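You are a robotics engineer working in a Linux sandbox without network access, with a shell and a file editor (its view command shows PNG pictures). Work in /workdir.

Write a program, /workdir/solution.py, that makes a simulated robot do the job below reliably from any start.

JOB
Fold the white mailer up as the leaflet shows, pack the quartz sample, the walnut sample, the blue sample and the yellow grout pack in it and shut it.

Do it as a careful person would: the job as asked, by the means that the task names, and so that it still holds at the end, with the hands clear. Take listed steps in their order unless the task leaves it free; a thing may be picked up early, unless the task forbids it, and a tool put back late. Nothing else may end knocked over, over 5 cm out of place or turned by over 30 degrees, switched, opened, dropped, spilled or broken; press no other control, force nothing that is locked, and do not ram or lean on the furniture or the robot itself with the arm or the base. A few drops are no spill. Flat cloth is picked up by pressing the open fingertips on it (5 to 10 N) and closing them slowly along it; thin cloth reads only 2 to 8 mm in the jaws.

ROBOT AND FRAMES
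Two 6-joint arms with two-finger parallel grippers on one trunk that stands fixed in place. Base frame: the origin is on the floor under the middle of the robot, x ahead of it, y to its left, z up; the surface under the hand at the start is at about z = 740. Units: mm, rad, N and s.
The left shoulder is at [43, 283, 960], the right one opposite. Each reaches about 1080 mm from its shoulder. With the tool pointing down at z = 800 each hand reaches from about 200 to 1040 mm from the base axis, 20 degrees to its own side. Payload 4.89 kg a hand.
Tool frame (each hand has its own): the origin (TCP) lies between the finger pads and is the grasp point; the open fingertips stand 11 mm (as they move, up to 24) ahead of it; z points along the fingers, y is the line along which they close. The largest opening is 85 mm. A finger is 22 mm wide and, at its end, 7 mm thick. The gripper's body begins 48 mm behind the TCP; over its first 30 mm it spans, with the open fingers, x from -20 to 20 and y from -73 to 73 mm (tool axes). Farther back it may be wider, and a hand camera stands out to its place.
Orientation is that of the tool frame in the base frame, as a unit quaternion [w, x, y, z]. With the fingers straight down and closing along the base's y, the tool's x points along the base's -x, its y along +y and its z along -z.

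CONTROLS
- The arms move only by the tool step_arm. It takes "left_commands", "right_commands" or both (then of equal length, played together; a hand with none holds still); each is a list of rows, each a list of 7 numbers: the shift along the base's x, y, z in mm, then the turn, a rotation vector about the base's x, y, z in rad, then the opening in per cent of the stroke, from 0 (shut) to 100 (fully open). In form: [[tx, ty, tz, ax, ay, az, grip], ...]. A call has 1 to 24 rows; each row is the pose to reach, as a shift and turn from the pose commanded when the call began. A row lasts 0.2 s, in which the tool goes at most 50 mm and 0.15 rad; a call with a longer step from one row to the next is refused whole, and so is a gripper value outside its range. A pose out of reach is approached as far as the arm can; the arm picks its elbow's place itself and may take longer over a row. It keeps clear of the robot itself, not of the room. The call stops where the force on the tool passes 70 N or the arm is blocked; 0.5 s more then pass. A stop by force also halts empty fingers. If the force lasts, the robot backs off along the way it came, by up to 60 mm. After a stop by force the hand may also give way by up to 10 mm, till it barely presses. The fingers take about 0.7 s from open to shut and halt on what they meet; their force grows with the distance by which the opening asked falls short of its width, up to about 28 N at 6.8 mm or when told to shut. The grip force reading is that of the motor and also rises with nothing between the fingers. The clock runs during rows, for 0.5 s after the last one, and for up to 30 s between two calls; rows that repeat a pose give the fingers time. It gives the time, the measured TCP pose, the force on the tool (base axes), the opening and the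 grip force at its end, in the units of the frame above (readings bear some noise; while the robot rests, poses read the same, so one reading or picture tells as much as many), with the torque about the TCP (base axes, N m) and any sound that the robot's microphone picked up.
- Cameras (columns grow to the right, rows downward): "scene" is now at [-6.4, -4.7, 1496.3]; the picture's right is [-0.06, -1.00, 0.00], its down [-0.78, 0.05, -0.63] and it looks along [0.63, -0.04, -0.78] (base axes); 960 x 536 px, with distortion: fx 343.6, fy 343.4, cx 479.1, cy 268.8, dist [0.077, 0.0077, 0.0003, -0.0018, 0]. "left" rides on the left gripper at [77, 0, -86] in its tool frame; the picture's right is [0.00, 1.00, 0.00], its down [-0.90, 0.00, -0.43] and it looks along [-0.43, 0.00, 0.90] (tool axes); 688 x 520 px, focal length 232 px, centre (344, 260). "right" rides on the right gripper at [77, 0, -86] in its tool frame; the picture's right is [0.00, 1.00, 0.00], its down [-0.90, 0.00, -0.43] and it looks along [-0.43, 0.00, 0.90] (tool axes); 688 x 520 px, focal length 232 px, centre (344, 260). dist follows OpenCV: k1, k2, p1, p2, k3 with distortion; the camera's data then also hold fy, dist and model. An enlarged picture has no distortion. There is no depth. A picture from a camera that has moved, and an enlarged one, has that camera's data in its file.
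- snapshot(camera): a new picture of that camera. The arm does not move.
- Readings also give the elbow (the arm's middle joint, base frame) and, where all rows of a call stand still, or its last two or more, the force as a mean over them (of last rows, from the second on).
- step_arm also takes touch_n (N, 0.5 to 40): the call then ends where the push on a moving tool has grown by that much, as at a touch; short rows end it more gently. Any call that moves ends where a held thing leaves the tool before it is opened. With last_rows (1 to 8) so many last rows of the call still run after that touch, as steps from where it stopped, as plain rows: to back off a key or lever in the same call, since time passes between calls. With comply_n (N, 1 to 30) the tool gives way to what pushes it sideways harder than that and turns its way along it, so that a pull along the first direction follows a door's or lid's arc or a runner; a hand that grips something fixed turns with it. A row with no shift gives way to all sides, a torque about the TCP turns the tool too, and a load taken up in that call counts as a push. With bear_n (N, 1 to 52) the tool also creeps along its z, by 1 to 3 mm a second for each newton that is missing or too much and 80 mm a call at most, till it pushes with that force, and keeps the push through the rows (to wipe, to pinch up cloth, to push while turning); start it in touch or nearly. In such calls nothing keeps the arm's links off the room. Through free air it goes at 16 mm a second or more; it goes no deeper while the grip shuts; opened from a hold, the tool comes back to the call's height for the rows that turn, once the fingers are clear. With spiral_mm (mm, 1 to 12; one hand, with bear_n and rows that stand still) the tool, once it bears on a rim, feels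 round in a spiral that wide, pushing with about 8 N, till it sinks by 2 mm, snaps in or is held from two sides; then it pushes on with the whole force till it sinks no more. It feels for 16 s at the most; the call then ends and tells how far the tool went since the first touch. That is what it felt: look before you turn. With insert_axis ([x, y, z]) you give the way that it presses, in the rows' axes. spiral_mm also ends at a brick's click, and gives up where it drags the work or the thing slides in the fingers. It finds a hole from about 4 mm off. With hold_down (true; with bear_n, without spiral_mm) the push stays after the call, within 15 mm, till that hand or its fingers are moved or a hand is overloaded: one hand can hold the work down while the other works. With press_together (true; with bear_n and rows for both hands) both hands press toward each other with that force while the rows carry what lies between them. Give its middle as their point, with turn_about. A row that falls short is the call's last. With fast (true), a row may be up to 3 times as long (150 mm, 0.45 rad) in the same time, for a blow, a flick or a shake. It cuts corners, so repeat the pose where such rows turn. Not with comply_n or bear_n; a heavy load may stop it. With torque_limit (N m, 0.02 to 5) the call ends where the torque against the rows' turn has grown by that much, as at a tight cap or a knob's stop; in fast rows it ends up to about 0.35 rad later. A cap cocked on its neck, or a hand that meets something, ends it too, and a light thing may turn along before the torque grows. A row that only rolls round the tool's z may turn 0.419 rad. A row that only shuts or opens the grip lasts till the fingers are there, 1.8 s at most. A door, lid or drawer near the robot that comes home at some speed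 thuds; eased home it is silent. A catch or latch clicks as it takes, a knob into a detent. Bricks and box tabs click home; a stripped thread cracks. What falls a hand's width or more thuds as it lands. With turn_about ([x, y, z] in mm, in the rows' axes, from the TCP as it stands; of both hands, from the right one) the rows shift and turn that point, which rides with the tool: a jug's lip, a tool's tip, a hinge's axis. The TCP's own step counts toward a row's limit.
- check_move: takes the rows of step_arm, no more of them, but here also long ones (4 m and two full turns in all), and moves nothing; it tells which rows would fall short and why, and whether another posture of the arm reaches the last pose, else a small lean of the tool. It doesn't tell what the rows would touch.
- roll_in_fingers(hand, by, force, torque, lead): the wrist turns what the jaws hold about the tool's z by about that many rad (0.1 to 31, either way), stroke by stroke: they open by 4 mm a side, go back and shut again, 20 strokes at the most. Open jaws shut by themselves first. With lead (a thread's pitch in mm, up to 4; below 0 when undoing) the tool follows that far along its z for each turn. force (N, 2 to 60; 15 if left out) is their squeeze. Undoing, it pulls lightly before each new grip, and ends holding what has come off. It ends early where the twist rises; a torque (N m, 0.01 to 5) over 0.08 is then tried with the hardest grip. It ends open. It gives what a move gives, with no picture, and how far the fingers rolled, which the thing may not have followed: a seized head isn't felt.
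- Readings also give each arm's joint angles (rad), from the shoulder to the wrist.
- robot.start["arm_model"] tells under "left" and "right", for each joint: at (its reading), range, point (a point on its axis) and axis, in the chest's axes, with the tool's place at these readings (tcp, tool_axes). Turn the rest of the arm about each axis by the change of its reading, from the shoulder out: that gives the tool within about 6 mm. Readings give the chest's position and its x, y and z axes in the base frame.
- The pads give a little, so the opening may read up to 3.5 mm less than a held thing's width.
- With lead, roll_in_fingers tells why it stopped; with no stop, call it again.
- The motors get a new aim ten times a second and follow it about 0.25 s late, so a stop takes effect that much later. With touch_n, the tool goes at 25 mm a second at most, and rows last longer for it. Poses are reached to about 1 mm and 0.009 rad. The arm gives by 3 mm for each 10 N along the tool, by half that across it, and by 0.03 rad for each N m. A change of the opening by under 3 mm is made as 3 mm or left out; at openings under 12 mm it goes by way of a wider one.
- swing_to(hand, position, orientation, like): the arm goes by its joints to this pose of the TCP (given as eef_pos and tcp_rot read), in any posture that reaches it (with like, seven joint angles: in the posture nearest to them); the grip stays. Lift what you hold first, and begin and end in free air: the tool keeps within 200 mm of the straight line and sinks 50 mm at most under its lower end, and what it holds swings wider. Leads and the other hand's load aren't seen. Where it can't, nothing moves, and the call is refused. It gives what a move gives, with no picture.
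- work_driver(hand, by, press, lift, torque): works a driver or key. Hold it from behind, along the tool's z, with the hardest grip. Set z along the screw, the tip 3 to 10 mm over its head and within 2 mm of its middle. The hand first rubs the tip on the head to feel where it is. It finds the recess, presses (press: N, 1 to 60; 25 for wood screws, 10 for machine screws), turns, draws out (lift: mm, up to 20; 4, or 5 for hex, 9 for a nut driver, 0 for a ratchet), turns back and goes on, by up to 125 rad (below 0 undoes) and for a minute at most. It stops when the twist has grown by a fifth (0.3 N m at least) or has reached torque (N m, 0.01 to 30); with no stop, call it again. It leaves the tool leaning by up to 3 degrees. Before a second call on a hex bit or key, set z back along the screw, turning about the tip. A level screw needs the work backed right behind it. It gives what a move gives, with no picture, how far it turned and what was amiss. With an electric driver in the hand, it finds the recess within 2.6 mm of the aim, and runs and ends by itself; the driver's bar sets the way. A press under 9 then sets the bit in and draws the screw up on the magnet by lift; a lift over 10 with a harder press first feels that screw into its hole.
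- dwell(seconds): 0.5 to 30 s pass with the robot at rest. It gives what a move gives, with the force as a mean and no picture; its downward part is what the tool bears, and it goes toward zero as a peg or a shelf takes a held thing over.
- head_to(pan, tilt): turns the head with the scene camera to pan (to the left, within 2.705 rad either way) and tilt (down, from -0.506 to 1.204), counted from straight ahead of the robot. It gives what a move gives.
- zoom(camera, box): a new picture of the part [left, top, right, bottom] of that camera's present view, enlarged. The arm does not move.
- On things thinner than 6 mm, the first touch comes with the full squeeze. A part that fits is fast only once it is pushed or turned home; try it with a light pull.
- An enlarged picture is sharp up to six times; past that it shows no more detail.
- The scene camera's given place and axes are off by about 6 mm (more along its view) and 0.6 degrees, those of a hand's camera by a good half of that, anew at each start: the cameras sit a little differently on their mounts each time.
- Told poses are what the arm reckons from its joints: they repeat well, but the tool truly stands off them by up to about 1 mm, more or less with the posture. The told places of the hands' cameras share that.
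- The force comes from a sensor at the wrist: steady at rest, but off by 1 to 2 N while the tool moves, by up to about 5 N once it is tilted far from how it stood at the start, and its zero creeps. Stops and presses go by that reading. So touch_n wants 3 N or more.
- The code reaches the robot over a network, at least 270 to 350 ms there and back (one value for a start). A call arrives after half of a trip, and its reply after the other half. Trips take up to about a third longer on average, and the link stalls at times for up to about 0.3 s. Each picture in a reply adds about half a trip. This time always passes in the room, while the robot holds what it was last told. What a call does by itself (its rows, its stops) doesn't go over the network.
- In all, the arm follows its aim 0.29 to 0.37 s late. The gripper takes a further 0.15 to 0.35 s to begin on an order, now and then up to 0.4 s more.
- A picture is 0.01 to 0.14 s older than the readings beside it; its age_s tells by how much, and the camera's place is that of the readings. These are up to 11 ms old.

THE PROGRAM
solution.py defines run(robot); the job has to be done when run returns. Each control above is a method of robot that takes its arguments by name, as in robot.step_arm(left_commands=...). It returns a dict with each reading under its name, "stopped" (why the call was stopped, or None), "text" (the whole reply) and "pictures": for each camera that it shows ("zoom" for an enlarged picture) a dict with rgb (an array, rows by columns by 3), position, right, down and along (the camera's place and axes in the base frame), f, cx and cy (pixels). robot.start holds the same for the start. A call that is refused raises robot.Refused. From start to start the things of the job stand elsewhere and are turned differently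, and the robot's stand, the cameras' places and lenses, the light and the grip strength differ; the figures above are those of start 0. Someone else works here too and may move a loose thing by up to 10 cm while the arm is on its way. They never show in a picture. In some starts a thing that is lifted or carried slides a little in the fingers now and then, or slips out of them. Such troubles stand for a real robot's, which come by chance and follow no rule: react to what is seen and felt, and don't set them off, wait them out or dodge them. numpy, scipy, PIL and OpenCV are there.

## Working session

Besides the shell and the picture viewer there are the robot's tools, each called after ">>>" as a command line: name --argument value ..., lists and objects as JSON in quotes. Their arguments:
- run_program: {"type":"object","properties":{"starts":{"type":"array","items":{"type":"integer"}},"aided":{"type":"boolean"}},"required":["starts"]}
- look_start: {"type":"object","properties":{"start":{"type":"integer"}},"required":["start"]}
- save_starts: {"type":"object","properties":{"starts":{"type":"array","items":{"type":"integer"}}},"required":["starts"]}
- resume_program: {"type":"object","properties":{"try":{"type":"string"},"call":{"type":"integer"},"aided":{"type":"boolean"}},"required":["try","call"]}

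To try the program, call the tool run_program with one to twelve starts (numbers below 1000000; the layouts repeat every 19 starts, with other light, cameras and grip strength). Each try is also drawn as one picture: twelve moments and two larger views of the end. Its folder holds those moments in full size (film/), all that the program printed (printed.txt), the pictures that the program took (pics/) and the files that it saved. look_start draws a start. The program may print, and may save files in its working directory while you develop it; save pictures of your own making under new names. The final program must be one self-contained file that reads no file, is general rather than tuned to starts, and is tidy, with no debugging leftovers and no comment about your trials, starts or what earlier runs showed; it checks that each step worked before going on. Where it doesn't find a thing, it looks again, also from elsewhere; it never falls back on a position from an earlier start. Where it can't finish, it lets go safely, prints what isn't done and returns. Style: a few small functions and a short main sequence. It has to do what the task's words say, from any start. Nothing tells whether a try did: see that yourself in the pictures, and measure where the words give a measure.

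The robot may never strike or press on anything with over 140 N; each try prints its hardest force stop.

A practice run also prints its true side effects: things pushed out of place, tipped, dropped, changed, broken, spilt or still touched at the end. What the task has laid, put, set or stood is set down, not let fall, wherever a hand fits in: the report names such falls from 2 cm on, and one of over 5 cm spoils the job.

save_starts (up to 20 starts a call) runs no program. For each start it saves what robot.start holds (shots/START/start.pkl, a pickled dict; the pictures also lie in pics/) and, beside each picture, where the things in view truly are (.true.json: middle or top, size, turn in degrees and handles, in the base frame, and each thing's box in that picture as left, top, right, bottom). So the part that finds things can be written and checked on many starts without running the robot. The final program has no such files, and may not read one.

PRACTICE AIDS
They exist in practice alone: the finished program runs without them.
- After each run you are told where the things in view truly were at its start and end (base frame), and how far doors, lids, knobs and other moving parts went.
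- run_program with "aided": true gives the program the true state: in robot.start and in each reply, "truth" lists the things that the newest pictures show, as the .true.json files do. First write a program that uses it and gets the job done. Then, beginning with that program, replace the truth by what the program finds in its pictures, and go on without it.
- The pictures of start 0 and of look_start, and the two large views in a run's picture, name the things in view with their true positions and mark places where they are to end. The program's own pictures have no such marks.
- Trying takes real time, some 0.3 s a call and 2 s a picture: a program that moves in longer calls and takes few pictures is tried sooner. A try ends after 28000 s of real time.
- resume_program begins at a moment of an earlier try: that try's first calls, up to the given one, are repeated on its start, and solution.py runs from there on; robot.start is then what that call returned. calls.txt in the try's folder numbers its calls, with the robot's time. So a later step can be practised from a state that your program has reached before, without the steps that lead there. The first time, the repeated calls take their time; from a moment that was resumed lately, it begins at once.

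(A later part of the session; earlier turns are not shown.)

View /workdir/runs/002_start0/pics/001_zoom.png

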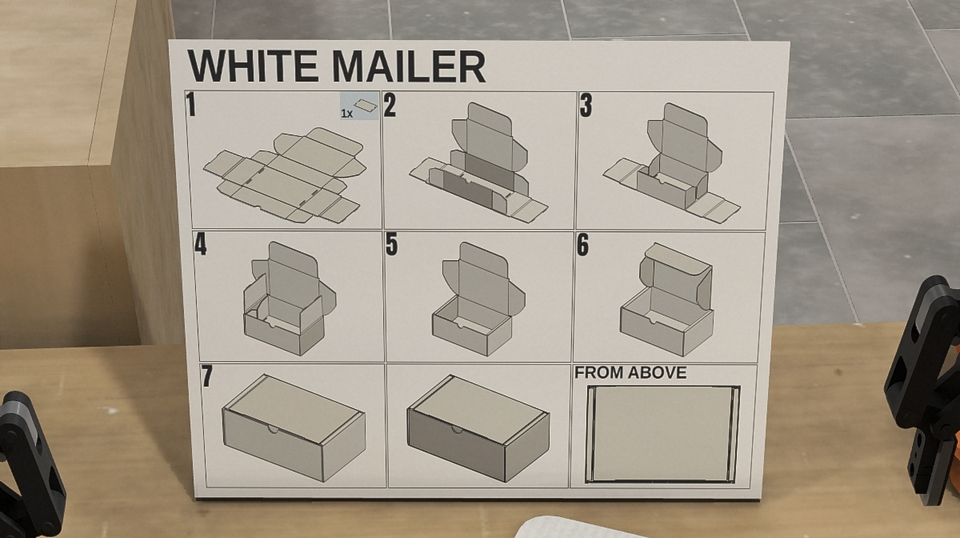

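View /workdir/runs/002_start0/pics/006_zoom.png

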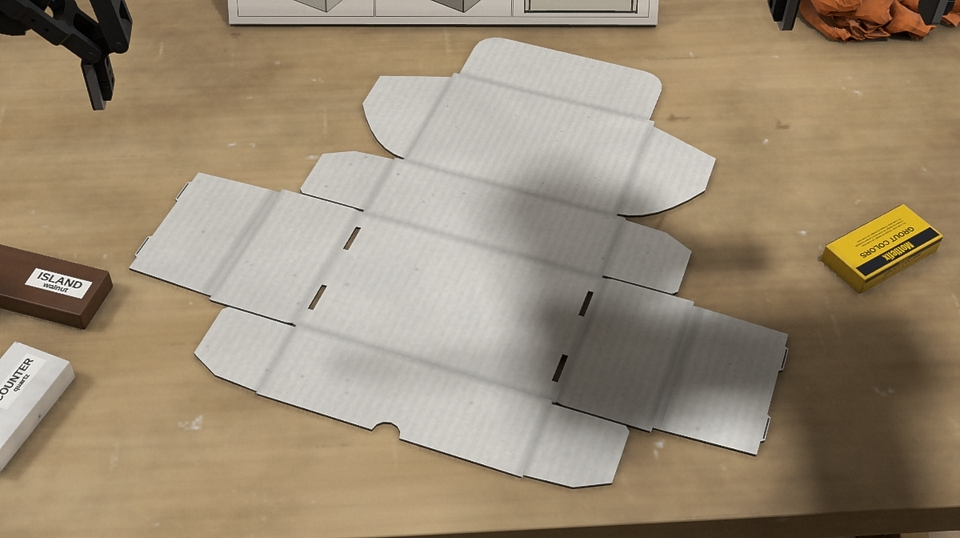

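View /workdir/runs/002_start0/film.png

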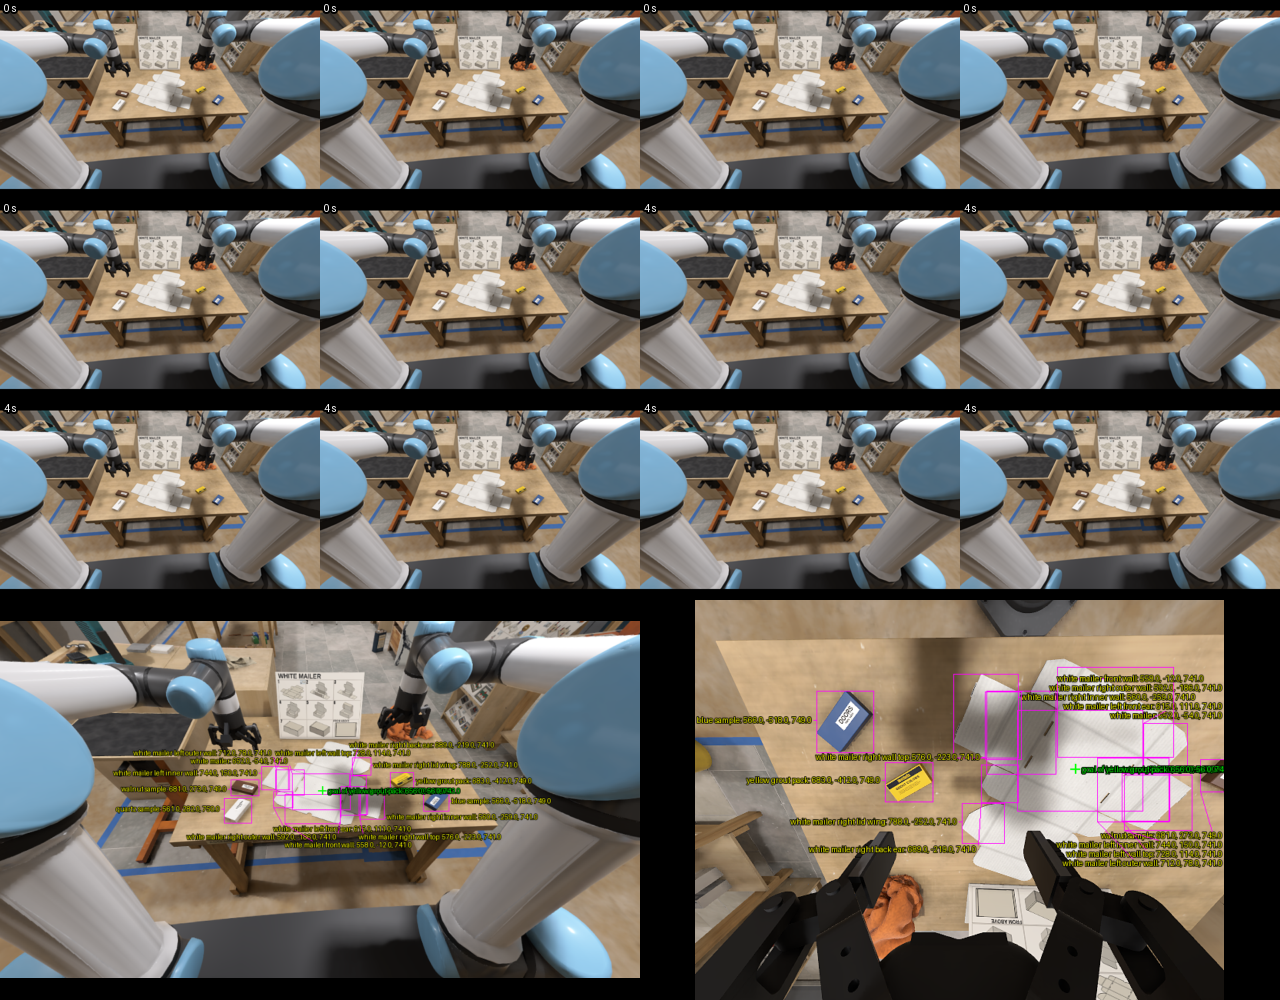

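```bash
cd /workdir; cat > survey.py <<'EOF'
import json, pickle, numpy as np
from PIL import Image
for s in range(19):
    d = pickle.load(open(f'shots/{s}/start.pkl','rb'))
    T = {}
    for c in ['scene','left','right']:
        for t in json.load(open(f'shots/{s}/pics/000_{c}.true.json'))['things']:
            T[t['name']] = t
    print('---', s, d['left_eef_pos'], d['right_eef_pos'], d['head pan, tilt'], d['chest position'])
    for n,t in T.items():
        if 'size' in t: print('  ', n, t.get('centre', t.get('top')), t['size'], t['yaw'])
    print('   parts', [n.replace('white mailer ','') for n in T if 'moves' in T[n]])
ims=[Image.fromarray(pickle.load(open(f'shots/{s}/start.pkl','rb'))['pictures']['scene']['rgb']).crop((240,50,760,370)) for s in range(19)]
for k in range(2):
    W=Image.new('RGB',(520*3,320*4))
    for i,im in enumerate(ims[k*12:k*12+12]): W.paste(im,(520*(i%3),320*(i//3)))
    W.save(f'pics/survey{k}.png')
EOF
python3 survey.py
```

```text
--- 0 [622.7, 217.2, 991.9] [628.7, -303.1, 1028.5] [-0.059, 0.89] [0.1, -0.1, 960.0]
   white mailer [652.0, -54.0, 741.0] [216.0, 133.0, 3.0] -114.0
   quartz sample [561.0, 282.0, 750.0] [100.0, 50.0, 20.0] -27.0
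   white mailer inside [656.0, -56.0, 743.0] [172.0, 106.0] -114.0
   walnut sample [681.0, 273.0, 749.0] [100.0, 50.0, 19.0] -111.0
   blue sample [566.0, -518.0, 749.0] [100.0, 50.0, 18.0] 132.0
   yellow grout pack [683.0, -412.0, 749.0] [90.0, 45.0, 18.0] 119.0
   parts ['left front ear', 'left inner wall', 'left wall top', 'right inner wall', 'left outer wall', 'right wall top', 'right back ear', 'right outer wall', 'right lid wing', 'front wall']
--- 1 [576.6, 221.1, 1006.4] [566.7, -199.6, 1071.3] [0.028, 0.934] [0.0, 0.1, 960.1]
   white mailer [585.0, 32.0, 741.0] [216.0, 133.0, 3.0] -68.0
   quartz sample [467.0, 381.0, 750.0] [100.0, 50.0, 20.0] -56.0
   white mailer inside [588.0, 33.0, 743.0] [172.0, 106.0] -68.0
   walnut sample [616.0, 349.0, 749.0] [100.0, 50.0, 19.0] -70.0
   blue sample [487.0, -373.0, 749.0] [100.0, 50.0, 18.0] -132.0
   yellow grout pack [639.0, -352.0, 749.0] [90.0, 45.0, 18.0] -118.0
   parts ['left back ear', 'left wall top', 'left outer wall', 'left inner wall', 'left lid wing', 'left front ear', 'back wall', 'right front ear', 'right inner wall', 'right wall top']
--- 2 [580.0, 171.3, 982.4] [639.5, -380.6, 1023.9] [-0.009, 0.82] [-0.2, 0.0, 960.1]
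   white mailer [712.0, -46.0, 741.0] [216.0, 133.0, 3.0] -75.0
   quartz sample [653.0, 291.0, 750.0] [100.0, 50.0, 20.0] -127.0
   white mailer inside [716.0, -45.0, 743.0] [172.0, 106.0] -75.0
   walnut sample [785.0, 290.0, 749.0] [100.0, 50.0, 19.0] 9.0
   blue sample [680.0, -470.0, 749.0] [100.0, 50.0, 18.0] -23.0
   yellow grout pack [800.0, -415.0, 749.0] [90.0, 45.0, 18.0] -90.0
   parts ['left inner wall', 'left wall top', 'left front ear', 'left outer wall', 'left back ear', 'right front ear', 'right inner wall', 'front wall', 'right wall top', 'right outer wall']
--- 3 [609.5, 341.3, 983.0] [697.8, -303.2, 1010.9] [-0.005, 0.904] [0.0, -0.1, 959.9]
   white mailer [664.0, 4.0, 741.0] [216.0, 133.0, 3.0] -74.0
   quartz sample [523.0, 400.0, 750.0] [100.0, 50.0, 20.0] -174.0
   white mailer inside [668.0, 5.0, 743.0] [172.0, 106.0] -74.0
   walnut sample [666.0, 375.0, 749.0] [100.0, 50.0, 19.0] 152.0
   blue sample [552.0, -368.0, 749.0] [100.0, 50.0, 18.0] 89.0
   yellow grout pack [662.0, -278.0, 749.0] [90.0, 45.0, 18.0] -52.0
   parts ['left inner wall', 'right inner wall', 'left wall top', 'right wall top', 'left outer wall', 'right outer wall', 'left back ear', 'right front ear', 'left front ear', 'right back ear']
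--- 4 [603.2, 401.1, 973.4] [541.3, -146.4, 993.7] [0.161, 0.902] [-0.1, -0.1, 960.0]
   white mailer [627.0, 111.0, 741.0] [216.0, 133.0, 3.0] -127.0
   quartz sample [522.0, 516.0, 750.0] [100.0, 50.0, 20.0] 145.0
   white mailer inside [630.0, 109.0, 743.0] [172.0, 106.0] -127.0
   walnut sample [676.0, 426.0, 749.0] [100.0, 50.0, 19.0] -48.0
   blue sample [531.0, -290.0, 749.0] [100.0, 50.0, 18.0] 33.0
   yellow grout pack [678.0, -247.0, 749.0] [90.0, 45.0, 18.0] -138.0
   parts ['left front ear', 'right inner wall', 'right wall top', 'right back ear', 'right outer wall', 'left inner wall', 'left wall top', 'right lid wing', 'left outer wall', 'front wall']
--- 5 [676.4, 364.7, 978.9] [539.2, -154.0, 999.4] [0.14, 0.899] [0.1, -0.1, 960.1]
   white mailer [619.0, 35.0, 741.0] [216.0, 133.0, 3.0] -84.0
   quartz sample [554.0, 470.0, 750.0] [100.0, 50.0, 20.0] 164.0
   white mailer inside [623.0, 36.0, 743.0] [172.0, 106.0] -84.0
   walnut sample [667.0, 422.0, 749.0] [100.0, 50.0, 19.0] -102.0
   blue sample [557.0, -345.0, 749.0] [100.0, 50.0, 18.0] 65.0
   yellow grout pack [688.0, -289.0, 749.0] [90.0, 45.0, 18.0] -49.0
   parts ['right front ear', 'left inner wall', 'right wall top', 'right outer wall', 'right inner wall', 'left wall top', 'left back ear', 'left outer wall', 'front wall', 'left lid wing']
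--- 6 [602.7, 191.3, 1079.2] [654.5, -447.7, 1027.3] [-0.204, 0.909] [0.0, 0.0, 960.1]
   white mailer [617.0, -96.0, 741.0] [216.0, 133.0, 3.0] -60.0
   quartz sample [522.0, 283.0, 750.0] [100.0, 50.0, 20.0] 104.0
   white mailer inside [621.0, -94.0, 743.0] [172.0, 106.0] -60.0
   walnut sample [643.0, 224.0, 749.0] [100.0, 50.0, 19.0] -108.0
   blue sample [478.0, -509.0, 749.0] [100.0, 50.0, 18.0] -153.0
   yellow grout pack [582.0, -374.0, 749.0] [90.0, 45.0, 18.0] 99.0
   parts ['right inner wall', 'right front ear', 'right wall top', 'left back ear', 'left inner wall', 'right outer wall', 'left lid wing', 'left wall top', 'left outer wall', 'right back ear']
--- 7 [525.9, 195.2, 1078.6] [702.3, -394.0, 1038.9] [-0.211, 0.955] [-0.2, -0.1, 959.8]
   white mailer [590.0, -5.0, 741.0] [216.0, 133.0, 3.0] -109.0
   quartz sample [515.0, 307.0, 750.0] [100.0, 50.0, 20.0] 68.0
   white mailer inside [594.0, -6.0, 743.0] [172.0, 106.0] -109.0
   walnut sample [650.0, 315.0, 749.0] [100.0, 50.0, 19.0] -90.0
   blue sample [476.0, -389.0, 749.0] [100.0, 50.0, 18.0] 62.0
   yellow grout pack [638.0, -374.0, 749.0] [90.0, 45.0, 18.0] -44.0
   parts ['left front ear', 'left wall top', 'left outer wall', 'right lid wing', 'left inner wall', 'front wall', 'right back ear', 'right inner wall', 'right wall top']
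--- 8 [570.5, 185.4, 1063.0] [696.4, -314.5, 1016.2] [-0.052, 0.929] [0.1, -0.1, 960.1]
   white mailer [574.0, -14.0, 741.0] [216.0, 133.0, 3.0] -56.0
   quartz sample [535.0, 418.0, 750.0] [100.0, 50.0, 20.0] -125.0
   white mailer inside [578.0, -12.0, 743.0] [172.0, 106.0] -56.0
   walnut sample [608.0, 314.0, 749.0] [100.0, 50.0, 19.0] -172.0
   blue sample [465.0, -325.0, 749.0] [100.0, 50.0, 18.0] 75.0
   yellow grout pack [610.0, -323.0, 749.0] [90.0, 45.0, 18.0] -178.0
   parts ['right inner wall', 'right wall top', 'left back ear', 'right front ear', 'right outer wall', 'left lid wing', 'left wall top', 'left outer wall', 'left inner wall', 'back wall']
--- 9 [555.8, 75.4, 1082.1] [579.8, -311.3, 990.2] [-0.223, 0.915] [0.2, -0.1, 960.0]
   white mailer [563.0, -85.0, 741.0] [216.0, 133.0, 3.0] -90.0
   quartz sample [493.0, 273.0, 750.0] [100.0, 50.0, 20.0] 173.0
   white mailer inside [567.0, -85.0, 743.0] [172.0, 106.0] -90.0
   walnut sample [645.0, 254.0, 749.0] [100.0, 50.0, 19.0] -9.0
   blue sample [500.0, -523.0, 749.0] [100.0, 50.0, 18.0] -114.0
   yellow grout pack [641.0, -453.0, 749.0] [90.0, 45.0, 18.0] 64.0
   parts ['right inner wall', 'right wall top', 'right outer wall', 'right back ear', 'right front ear', 'right lid wing', 'left outer wall', 'left wall top', 'left inner wall', 'back wall']
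--- 10 [553.5, 89.3, 1081.1] [509.1, -342.9, 1017.2] [-0.213, 0.878] [0.1, -0.2, 959.9]
   white mailer [675.0, -125.0, 741.0] [216.0, 133.0, 3.0] -112.0
   quartz sample [571.0, 233.0, 750.0] [100.0, 50.0, 20.0] -47.0
   white mailer inside [679.0, -127.0, 743.0] [172.0, 106.0] -112.0
   walnut sample [704.0, 205.0, 749.0] [100.0, 50.0, 19.0] -120.0
   blue sample [637.0, -506.0, 749.0] [100.0, 50.0, 18.0] -31.0
   yellow grout pack [747.0, -470.0, 749.0] [90.0, 45.0, 18.0] -92.0
   parts ['right inner wall', 'right wall top', 'right front ear', 'right outer wall', 'right back ear', 'left front ear', 'front wall', 'left outer wall', 'left wall top', 'left inner wall']
--- 11 [546.2, 265.9, 1002.0] [549.4, -272.3, 990.9] [0.105, 0.892] [-0.0, -0.1, 960.1]
   white mailer [588.0, -12.0, 741.0] [216.0, 133.0, 3.0] -74.0
   quartz sample [517.0, 412.0, 750.0] [100.0, 50.0, 20.0] 94.0
   white mailer inside [592.0, -11.0, 743.0] [172.0, 106.0] -74.0
   walnut sample [652.0, 298.0, 749.0] [100.0, 50.0, 19.0] 8.0
   blue sample [620.0, -416.0, 749.0] [100.0, 50.0, 18.0] -23.0
   yellow grout pack [665.0, -315.0, 749.0] [90.0, 45.0, 18.0] -26.0
   parts ['left inner wall', 'right front ear', 'right inner wall', 'right wall top', 'left wall top', 'right outer wall', 'left outer wall', 'left back ear', 'left front ear', 'right back ear']
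--- 12 [581.0, 333.5, 1073.9] [613.3, -171.6, 1061.8] [0.072, 0.862] [-0.1, -0.1, 959.9]
   white mailer [689.0, 62.0, 741.0] [216.0, 133.0, 3.0] -70.0
   quartz sample [616.0, 412.0, 750.0] [100.0, 50.0, 20.0] -137.0
   white mailer inside [693.0, 64.0, 743.0] [172.0, 106.0] -70.0
   walnut sample [721.0, 419.0, 749.0] [100.0, 50.0, 19.0] -98.0
   blue sample [597.0, -299.0, 749.0] [100.0, 50.0, 18.0] 153.0
   yellow grout pack [726.0, -287.0, 749.0] [90.0, 45.0, 18.0] 112.0
   parts ['right front ear', 'left inner wall', 'left wall top', 'right wall top', 'right inner wall', 'right outer wall', 'left outer wall', 'front wall', 'left front ear', 'left back ear']
--- 13 [584.7, 162.8, 1044.7] [609.3, -345.3, 1044.3] [-0.159, 0.887] [-0.0, -0.0, 959.9]
   white mailer [609.0, -73.0, 741.0] [216.0, 133.0, 3.0] -84.0
   quartz sample [556.0, 274.0, 750.0] [100.0, 50.0, 20.0] -25.0
   white mailer inside [613.0, -73.0, 743.0] [172.0, 106.0] -84.0
   walnut sample [690.0, 244.0, 749.0] [100.0, 50.0, 19.0] -165.0
   blue sample [583.0, -443.0, 749.0] [100.0, 50.0, 18.0] 47.0
   yellow grout pack [688.0, -421.0, 749.0] [90.0, 45.0, 18.0] 108.0
   parts ['left inner wall', 'right inner wall', 'left wall top', 'right wall top', 'left outer wall', 'right outer wall', 'left back ear', 'left front ear', 'right front ear', 'right back ear']
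--- 14 [554.8, 296.2, 1024.6] [686.6, -301.7, 1012.5] [0.079, 0.822] [-0.1, 0.1, 959.9]
   white mailer [703.0, 12.0, 741.0] [216.0, 133.0, 3.0] -103.0
   quartz sample [618.0, 391.0, 750.0] [100.0, 50.0, 20.0] 19.0
   white mailer inside [707.0, 11.0, 743.0] [172.0, 106.0] -103.0
   walnut sample [780.0, 336.0, 749.0] [100.0, 50.0, 19.0] 36.0
   blue sample [620.0, -335.0, 749.0] [100.0, 50.0, 18.0] -5.0
   yellow grout pack [756.0, -356.0, 749.0] [90.0, 45.0, 18.0] -53.0
   parts ['right inner wall', 'right wall top', 'right outer wall', 'left front ear', 'right back ear', 'left inner wall', 'left wall top', 'right front ear', 'right lid wing', 'left outer wall']
--- 15 [662.0, 429.7, 983.2] [548.0, -117.2, 1069.3] [0.143, 0.864] [0.3, 0.1, 960.1]
   white mailer [720.0, 68.0, 741.0] [216.0, 133.0, 3.0] -52.0
   quartz sample [599.0, 407.0, 750.0] [100.0, 50.0, 20.0] 34.0
   white mailer inside [723.0, 71.0, 743.0] [172.0, 106.0] -52.0
   walnut sample [744.0, 410.0, 749.0] [100.0, 50.0, 19.0] -112.0
   blue sample [579.0, -279.0, 749.0] [100.0, 50.0, 18.0] 155.0
   yellow grout pack [729.0, -280.0, 749.0] [90.0, 45.0, 18.0] -167.0
   parts ['left lid wing', 'left back ear', 'left inner wall', 'left wall top', 'left outer wall', 'front wall', 'right front ear', 'left front ear', 'lid', 'back wall']
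--- 16 [611.5, 248.6, 1068.4] [662.5, -277.1, 982.0] [-0.042, 0.819] [0.1, -0.4, 960.0]
   white mailer [682.0, -36.0, 741.0] [216.0, 133.0, 3.0] -63.0
   quartz sample [620.0, 285.0, 750.0] [100.0, 50.0, 20.0] -75.0
   white mailer inside [686.0, -34.0, 743.0] [172.0, 106.0] -63.0
   walnut sample [758.0, 323.0, 749.0] [100.0, 50.0, 19.0] -14.0
   blue sample [643.0, -434.0, 749.0] [100.0, 50.0, 18.0] 170.0
   yellow grout pack [775.0, -421.0, 749.0] [90.0, 45.0, 18.0] -77.0
   parts ['right front ear', 'right inner wall', 'right wall top', 'right outer wall', 'front wall', 'right back ear', 'left inner wall', 'left wall top', 'left back ear', 'left outer wall']
--- 17 [638.6, 324.9, 1066.2] [580.1, -214.3, 1073.6] [-0.035, 0.897] [-0.0, -0.1, 960.0]
   white mailer [626.0, 18.0, 741.0] [216.0, 133.0, 3.0] -83.0
   quartz sample [599.0, 387.0, 750.0] [100.0, 50.0, 20.0] -120.0
   white mailer inside [630.0, 19.0, 743.0] [172.0, 106.0] -83.0
   walnut sample [695.0, 355.0, 749.0] [100.0, 50.0, 19.0] -95.0
   blue sample [540.0, -315.0, 749.0] [100.0, 50.0, 18.0] -111.0
   yellow grout pack [663.0, -333.0, 749.0] [90.0, 45.0, 18.0] -136.0
   parts ['left inner wall', 'right inner wall', 'right wall top', 'right front ear', 'left wall top', 'right outer wall', 'left outer wall', 'left back ear', 'right back ear', 'left front ear']
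--- 18 [681.7, 366.8, 1016.8] [649.3, -159.0, 1035.4] [0.154, 0.944] [-0.0, -0.0, 960.1]
   white mailer [591.0, 89.0, 741.0] [216.0, 133.0, 3.0] -84.0
   quartz sample [485.0, 438.0, 750.0] [100.0, 50.0, 20.0] -131.0
   white mailer inside [595.0, 90.0, 743.0] [172.0, 106.0] -84.0
   walnut sample [628.0, 419.0, 749.0] [100.0, 50.0, 19.0] -26.0
   blue sample [503.0, -355.0, 749.0] [100.0, 50.0, 18.0] -10.0
   yellow grout pack [637.0, -313.0, 749.0] [90.0, 45.0, 18.0] -66.0
   parts ['right inner wall', 'right wall top', 'left inner wall', 'left back ear', 'left wall top', 'right outer wall', 'left lid wing', 'left outer wall', 'right back ear', 'right front ear']
```

View /workdir/pics/survey0.png

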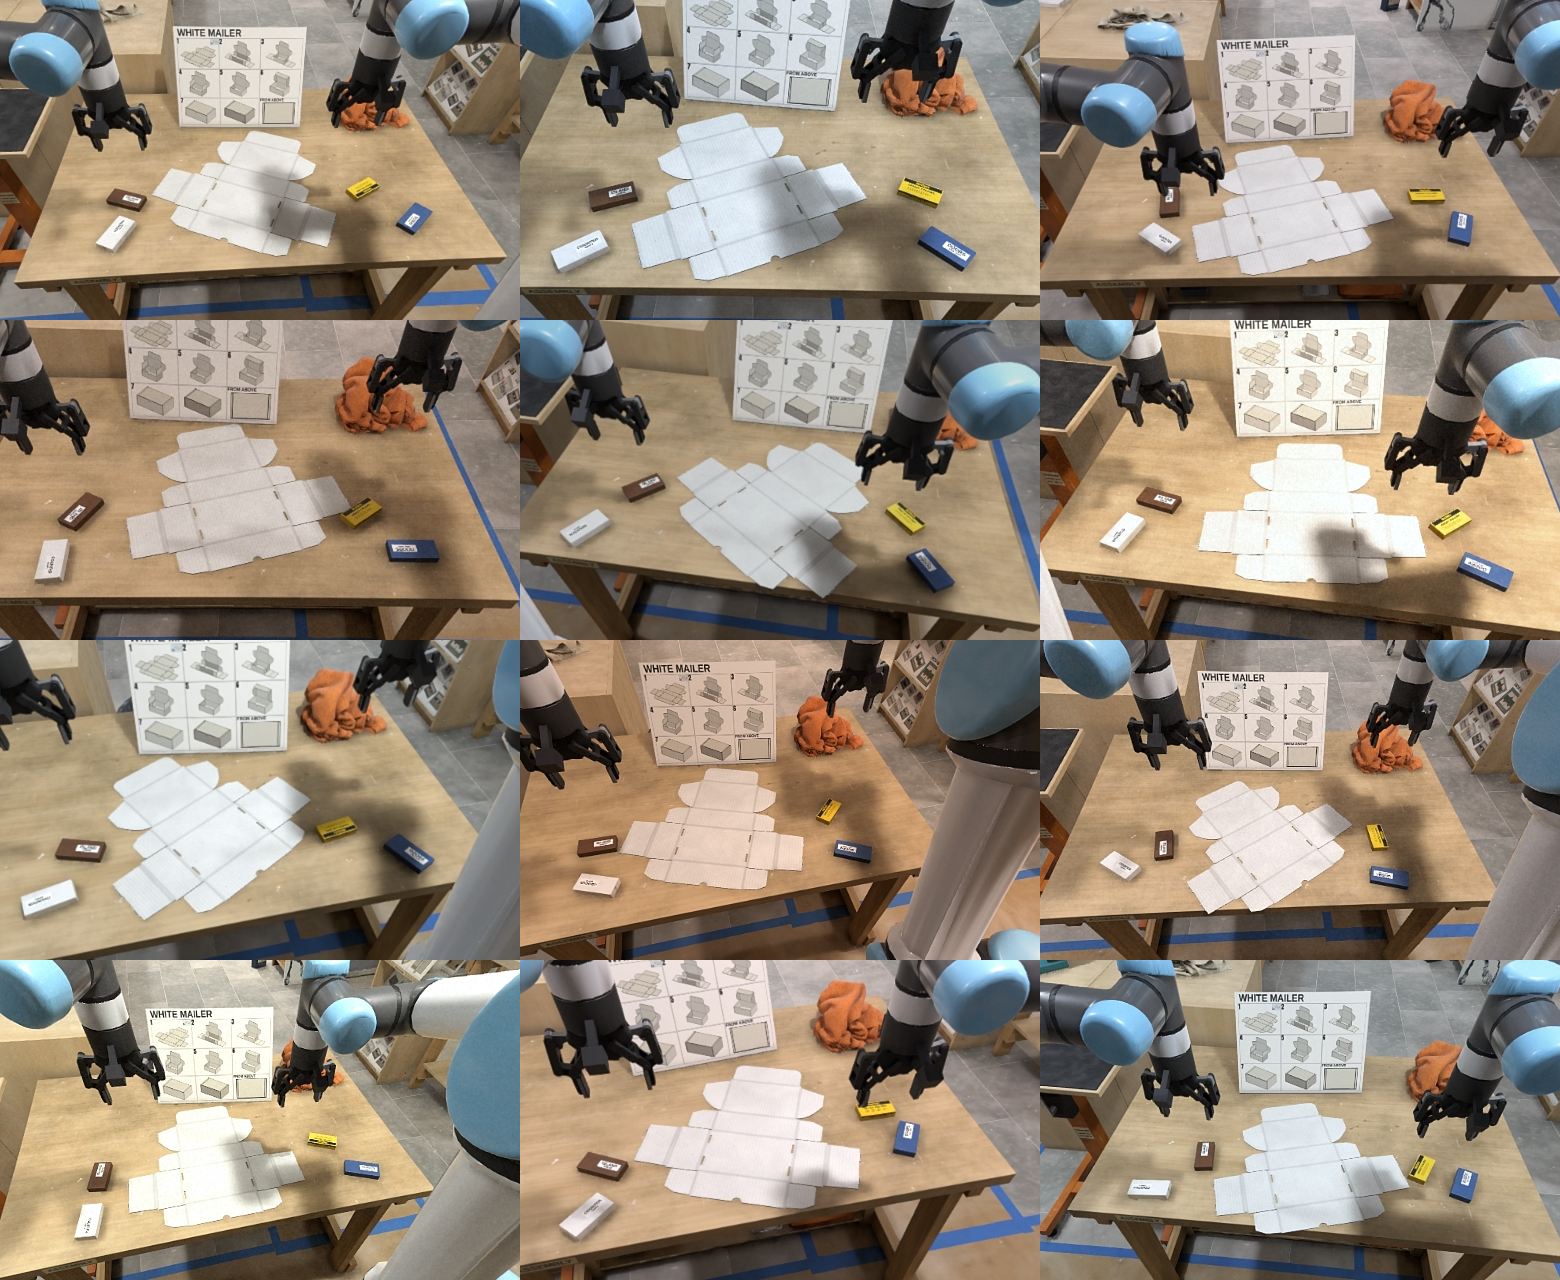

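View /workdir/pics/survey1.png

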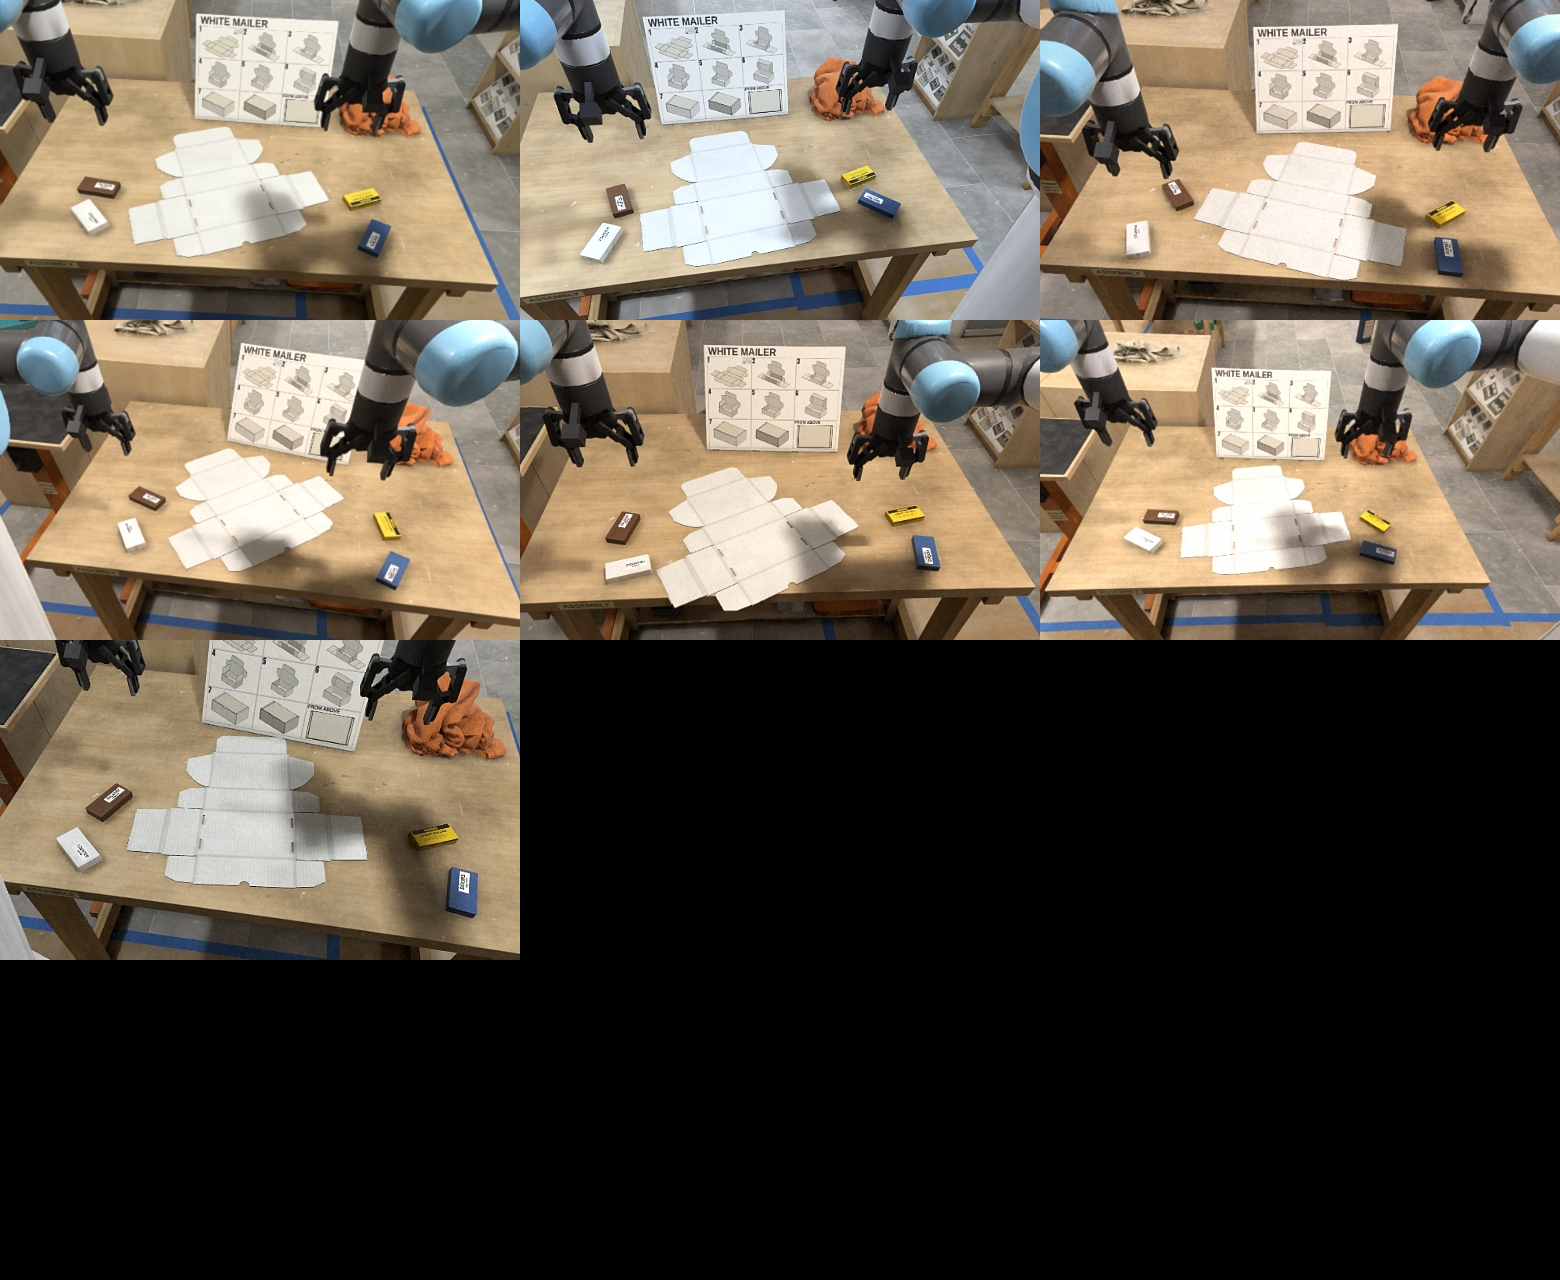

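```bash
cd /workdir; cat > geom.py <<'EOF'
import json, pickle, numpy as np, cv2
from PIL import Image
from collections import defaultdict
P=defaultdict(lambda: defaultdict(list))
for s in range(19):
    T = {}
    for c in ['scene','left','right']:
        for t in json.load(open(f'shots/{s}/pics/000_{c}.true.json'))['things']:
            T[t['name']] = t
    m=T['white mailer']; a=np.radians(m['yaw']); R=np.array([[np.cos(a),np.sin(a),0],[-np.sin(a),np.cos(a),0],[0,0,1]])
    for n,t in T.items():
        if 'moves' in t:
            P[n]['c'].append(R@(np.array(t['centre'])-m['centre']))
            P[n]['p'].append(R@(np.array(t['pivot'])-m['centre']))
            P[n]['a'].append(R@(np.array(t['axis'])))
            P[n]['so'].append(t['shut_open'])
            if 'handles' in t: P[n]['h'].append(R@(np.array(t['handles'][0])-m['centre']))
for n in sorted(P):
    print(n.ljust(32), len(P[n]['c']), {k:np.round(np.mean(v,0),1).tolist() for k,v in P[n].items()})
# rectified view
j=json.load(open('runs/002_start0/pics/006_zoom.json')); print(j)
im=np.array(Image.open('runs/002_start0/pics/006_zoom.png'))
a=np.radians(-114); c=np.array([652,-54,743.])
S=2.5
U,V=np.meshgrid(np.arange(-300,300,1/S),np.arange(380,-180,-1/S))
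X=c+U[...,None]*np.array([np.cos(a),np.sin(a),0])+V[...,None]*np.array([-np.sin(a),np.cos(a),0])-j['position']
z=X@j['along']; px=j['cx']+j['f']*(X@j['right'])/z; py=j['cy']+j['f']*(X@j['down'])/z
o=cv2.remap(im,px.astype('f'),py.astype('f'),cv2.INTER_CUBIC)
Image.fromarray(o).save('pics/rect0.png')
EOF
python3 geom.py
```

```text
white mailer back wall           4 {'c': [-0.5, 103.2, 0.0], 'p': [-0.4, 66.4, 0.0], 'a': [1.0, 0.0, 0.0], 'so': [90.0, 0.0]}
white mailer front wall          9 {'c': [0.1, -102.7, 0.0], 'p': [0.1, -66.6, 0.0], 'a': [-1.0, -0.0, 0.0], 'so': [90.0, 0.0]}
white mailer left back ear       13 {'c': [-135.3, 101.3, 0.0], 'p': [-105.3, 103.3, 0.0], 'a': [-0.0, 1.0, 0.0], 'so': [90.0, 0.0], 'h': [-159.8, 97.1, 0.0]}
white mailer left front ear      13 {'c': [-134.9, -101.8, 0.0], 'p': [-104.8, -104.0, 0.0], 'a': [-0.0, 1.0, 0.0], 'so': [90.0, 0.0], 'h': [-159.1, -97.9, 0.0]}
white mailer left inner wall     19 {'c': [-224.1, -0.5, 0.0], 'p': [-188.0, -0.4, 0.0], 'a': [-0.0, 1.0, 0.0], 'so': [90.0, 0.0], 'h': [-252.5, -0.6, 0.0]}
white mailer left lid wing       6 {'c': [-125.6, 204.8, 0.0], 'p': [-97.9, 202.5, 0.0], 'a': [-0.0, 1.0, 0.0], 'so': [90.0, 0.0], 'h': [-154.1, 218.1, 0.0]}
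white mailer left outer wall     19 {'c': [-145.0, -0.3, 0.0], 'p': [-108.3, -0.2, 0.0], 'a': [-0.0, 1.0, 0.0], 'so': [90.0, 0.0]}
white mailer left wall top       19 {'c': [-184.8, -0.6, 0.0], 'p': [-181.4, -0.4, 0.0], 'a': [-0.0, 1.0, 0.0], 'so': [90.0, 0.0]}
white mailer lid                 1 {'c': [-0.2, 204.4, 0.0], 'p': [-0.0, 139.6, 0.0], 'a': [1.0, 0.0, 0.0], 'so': [90.0, 0.0]}
white mailer right back ear      13 {'c': [134.8, 101.9, 0.0], 'p': [104.7, 103.8, 0.0], 'a': [0.0, -1.0, 0.0], 'so': [90.0, 0.0], 'h': [159.3, 98.0, 0.0]}
white mailer right front ear     16 {'c': [135.3, -101.4, 0.0], 'p': [105.2, -103.4, 0.0], 'a': [0.0, -1.0, 0.0], 'so': [90.0, 0.0], 'h': [159.7, -97.1, 0.0]}
white mailer right inner wall    18 {'c': [224.1, 0.7, 0.0], 'p': [188.2, 0.5, 0.0], 'a': [0.0, -1.0, 0.0], 'so': [90.0, 0.0], 'h': [252.2, 0.6, 0.0]}
white mailer right lid wing      5 {'c': [124.5, 205.3, 0.0], 'p': [97.1, 202.8, 0.0], 'a': [-0.0, -1.0, 0.0], 'so': [90.0, 0.0], 'h': [153.1, 218.6, 0.0]}
white mailer right outer wall    16 {'c': [145.0, 0.6, 0.0], 'p': [108.3, 0.4, 0.0], 'a': [0.0, -1.0, 0.0], 'so': [90.0, 0.0]}
white mailer right wall top      18 {'c': [184.8, 0.6, 0.0], 'p': [181.3, 0.5, 0.0], 'a': [0.0, -1.0, 0.0], 'so': [90.0, 0.0]}
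{'position': [-6.3, -4.7, 1496.3], 'right': [-0.0593, -0.9982, 0.0], 'down': [-0.7753, 0.046, -0.6299], 'along': [0.6288, -0.0373, -0.7767], 'f': 1236.9, 'cx': 440.9, 'cy': 353.5, 'age_s': 0.033}
```

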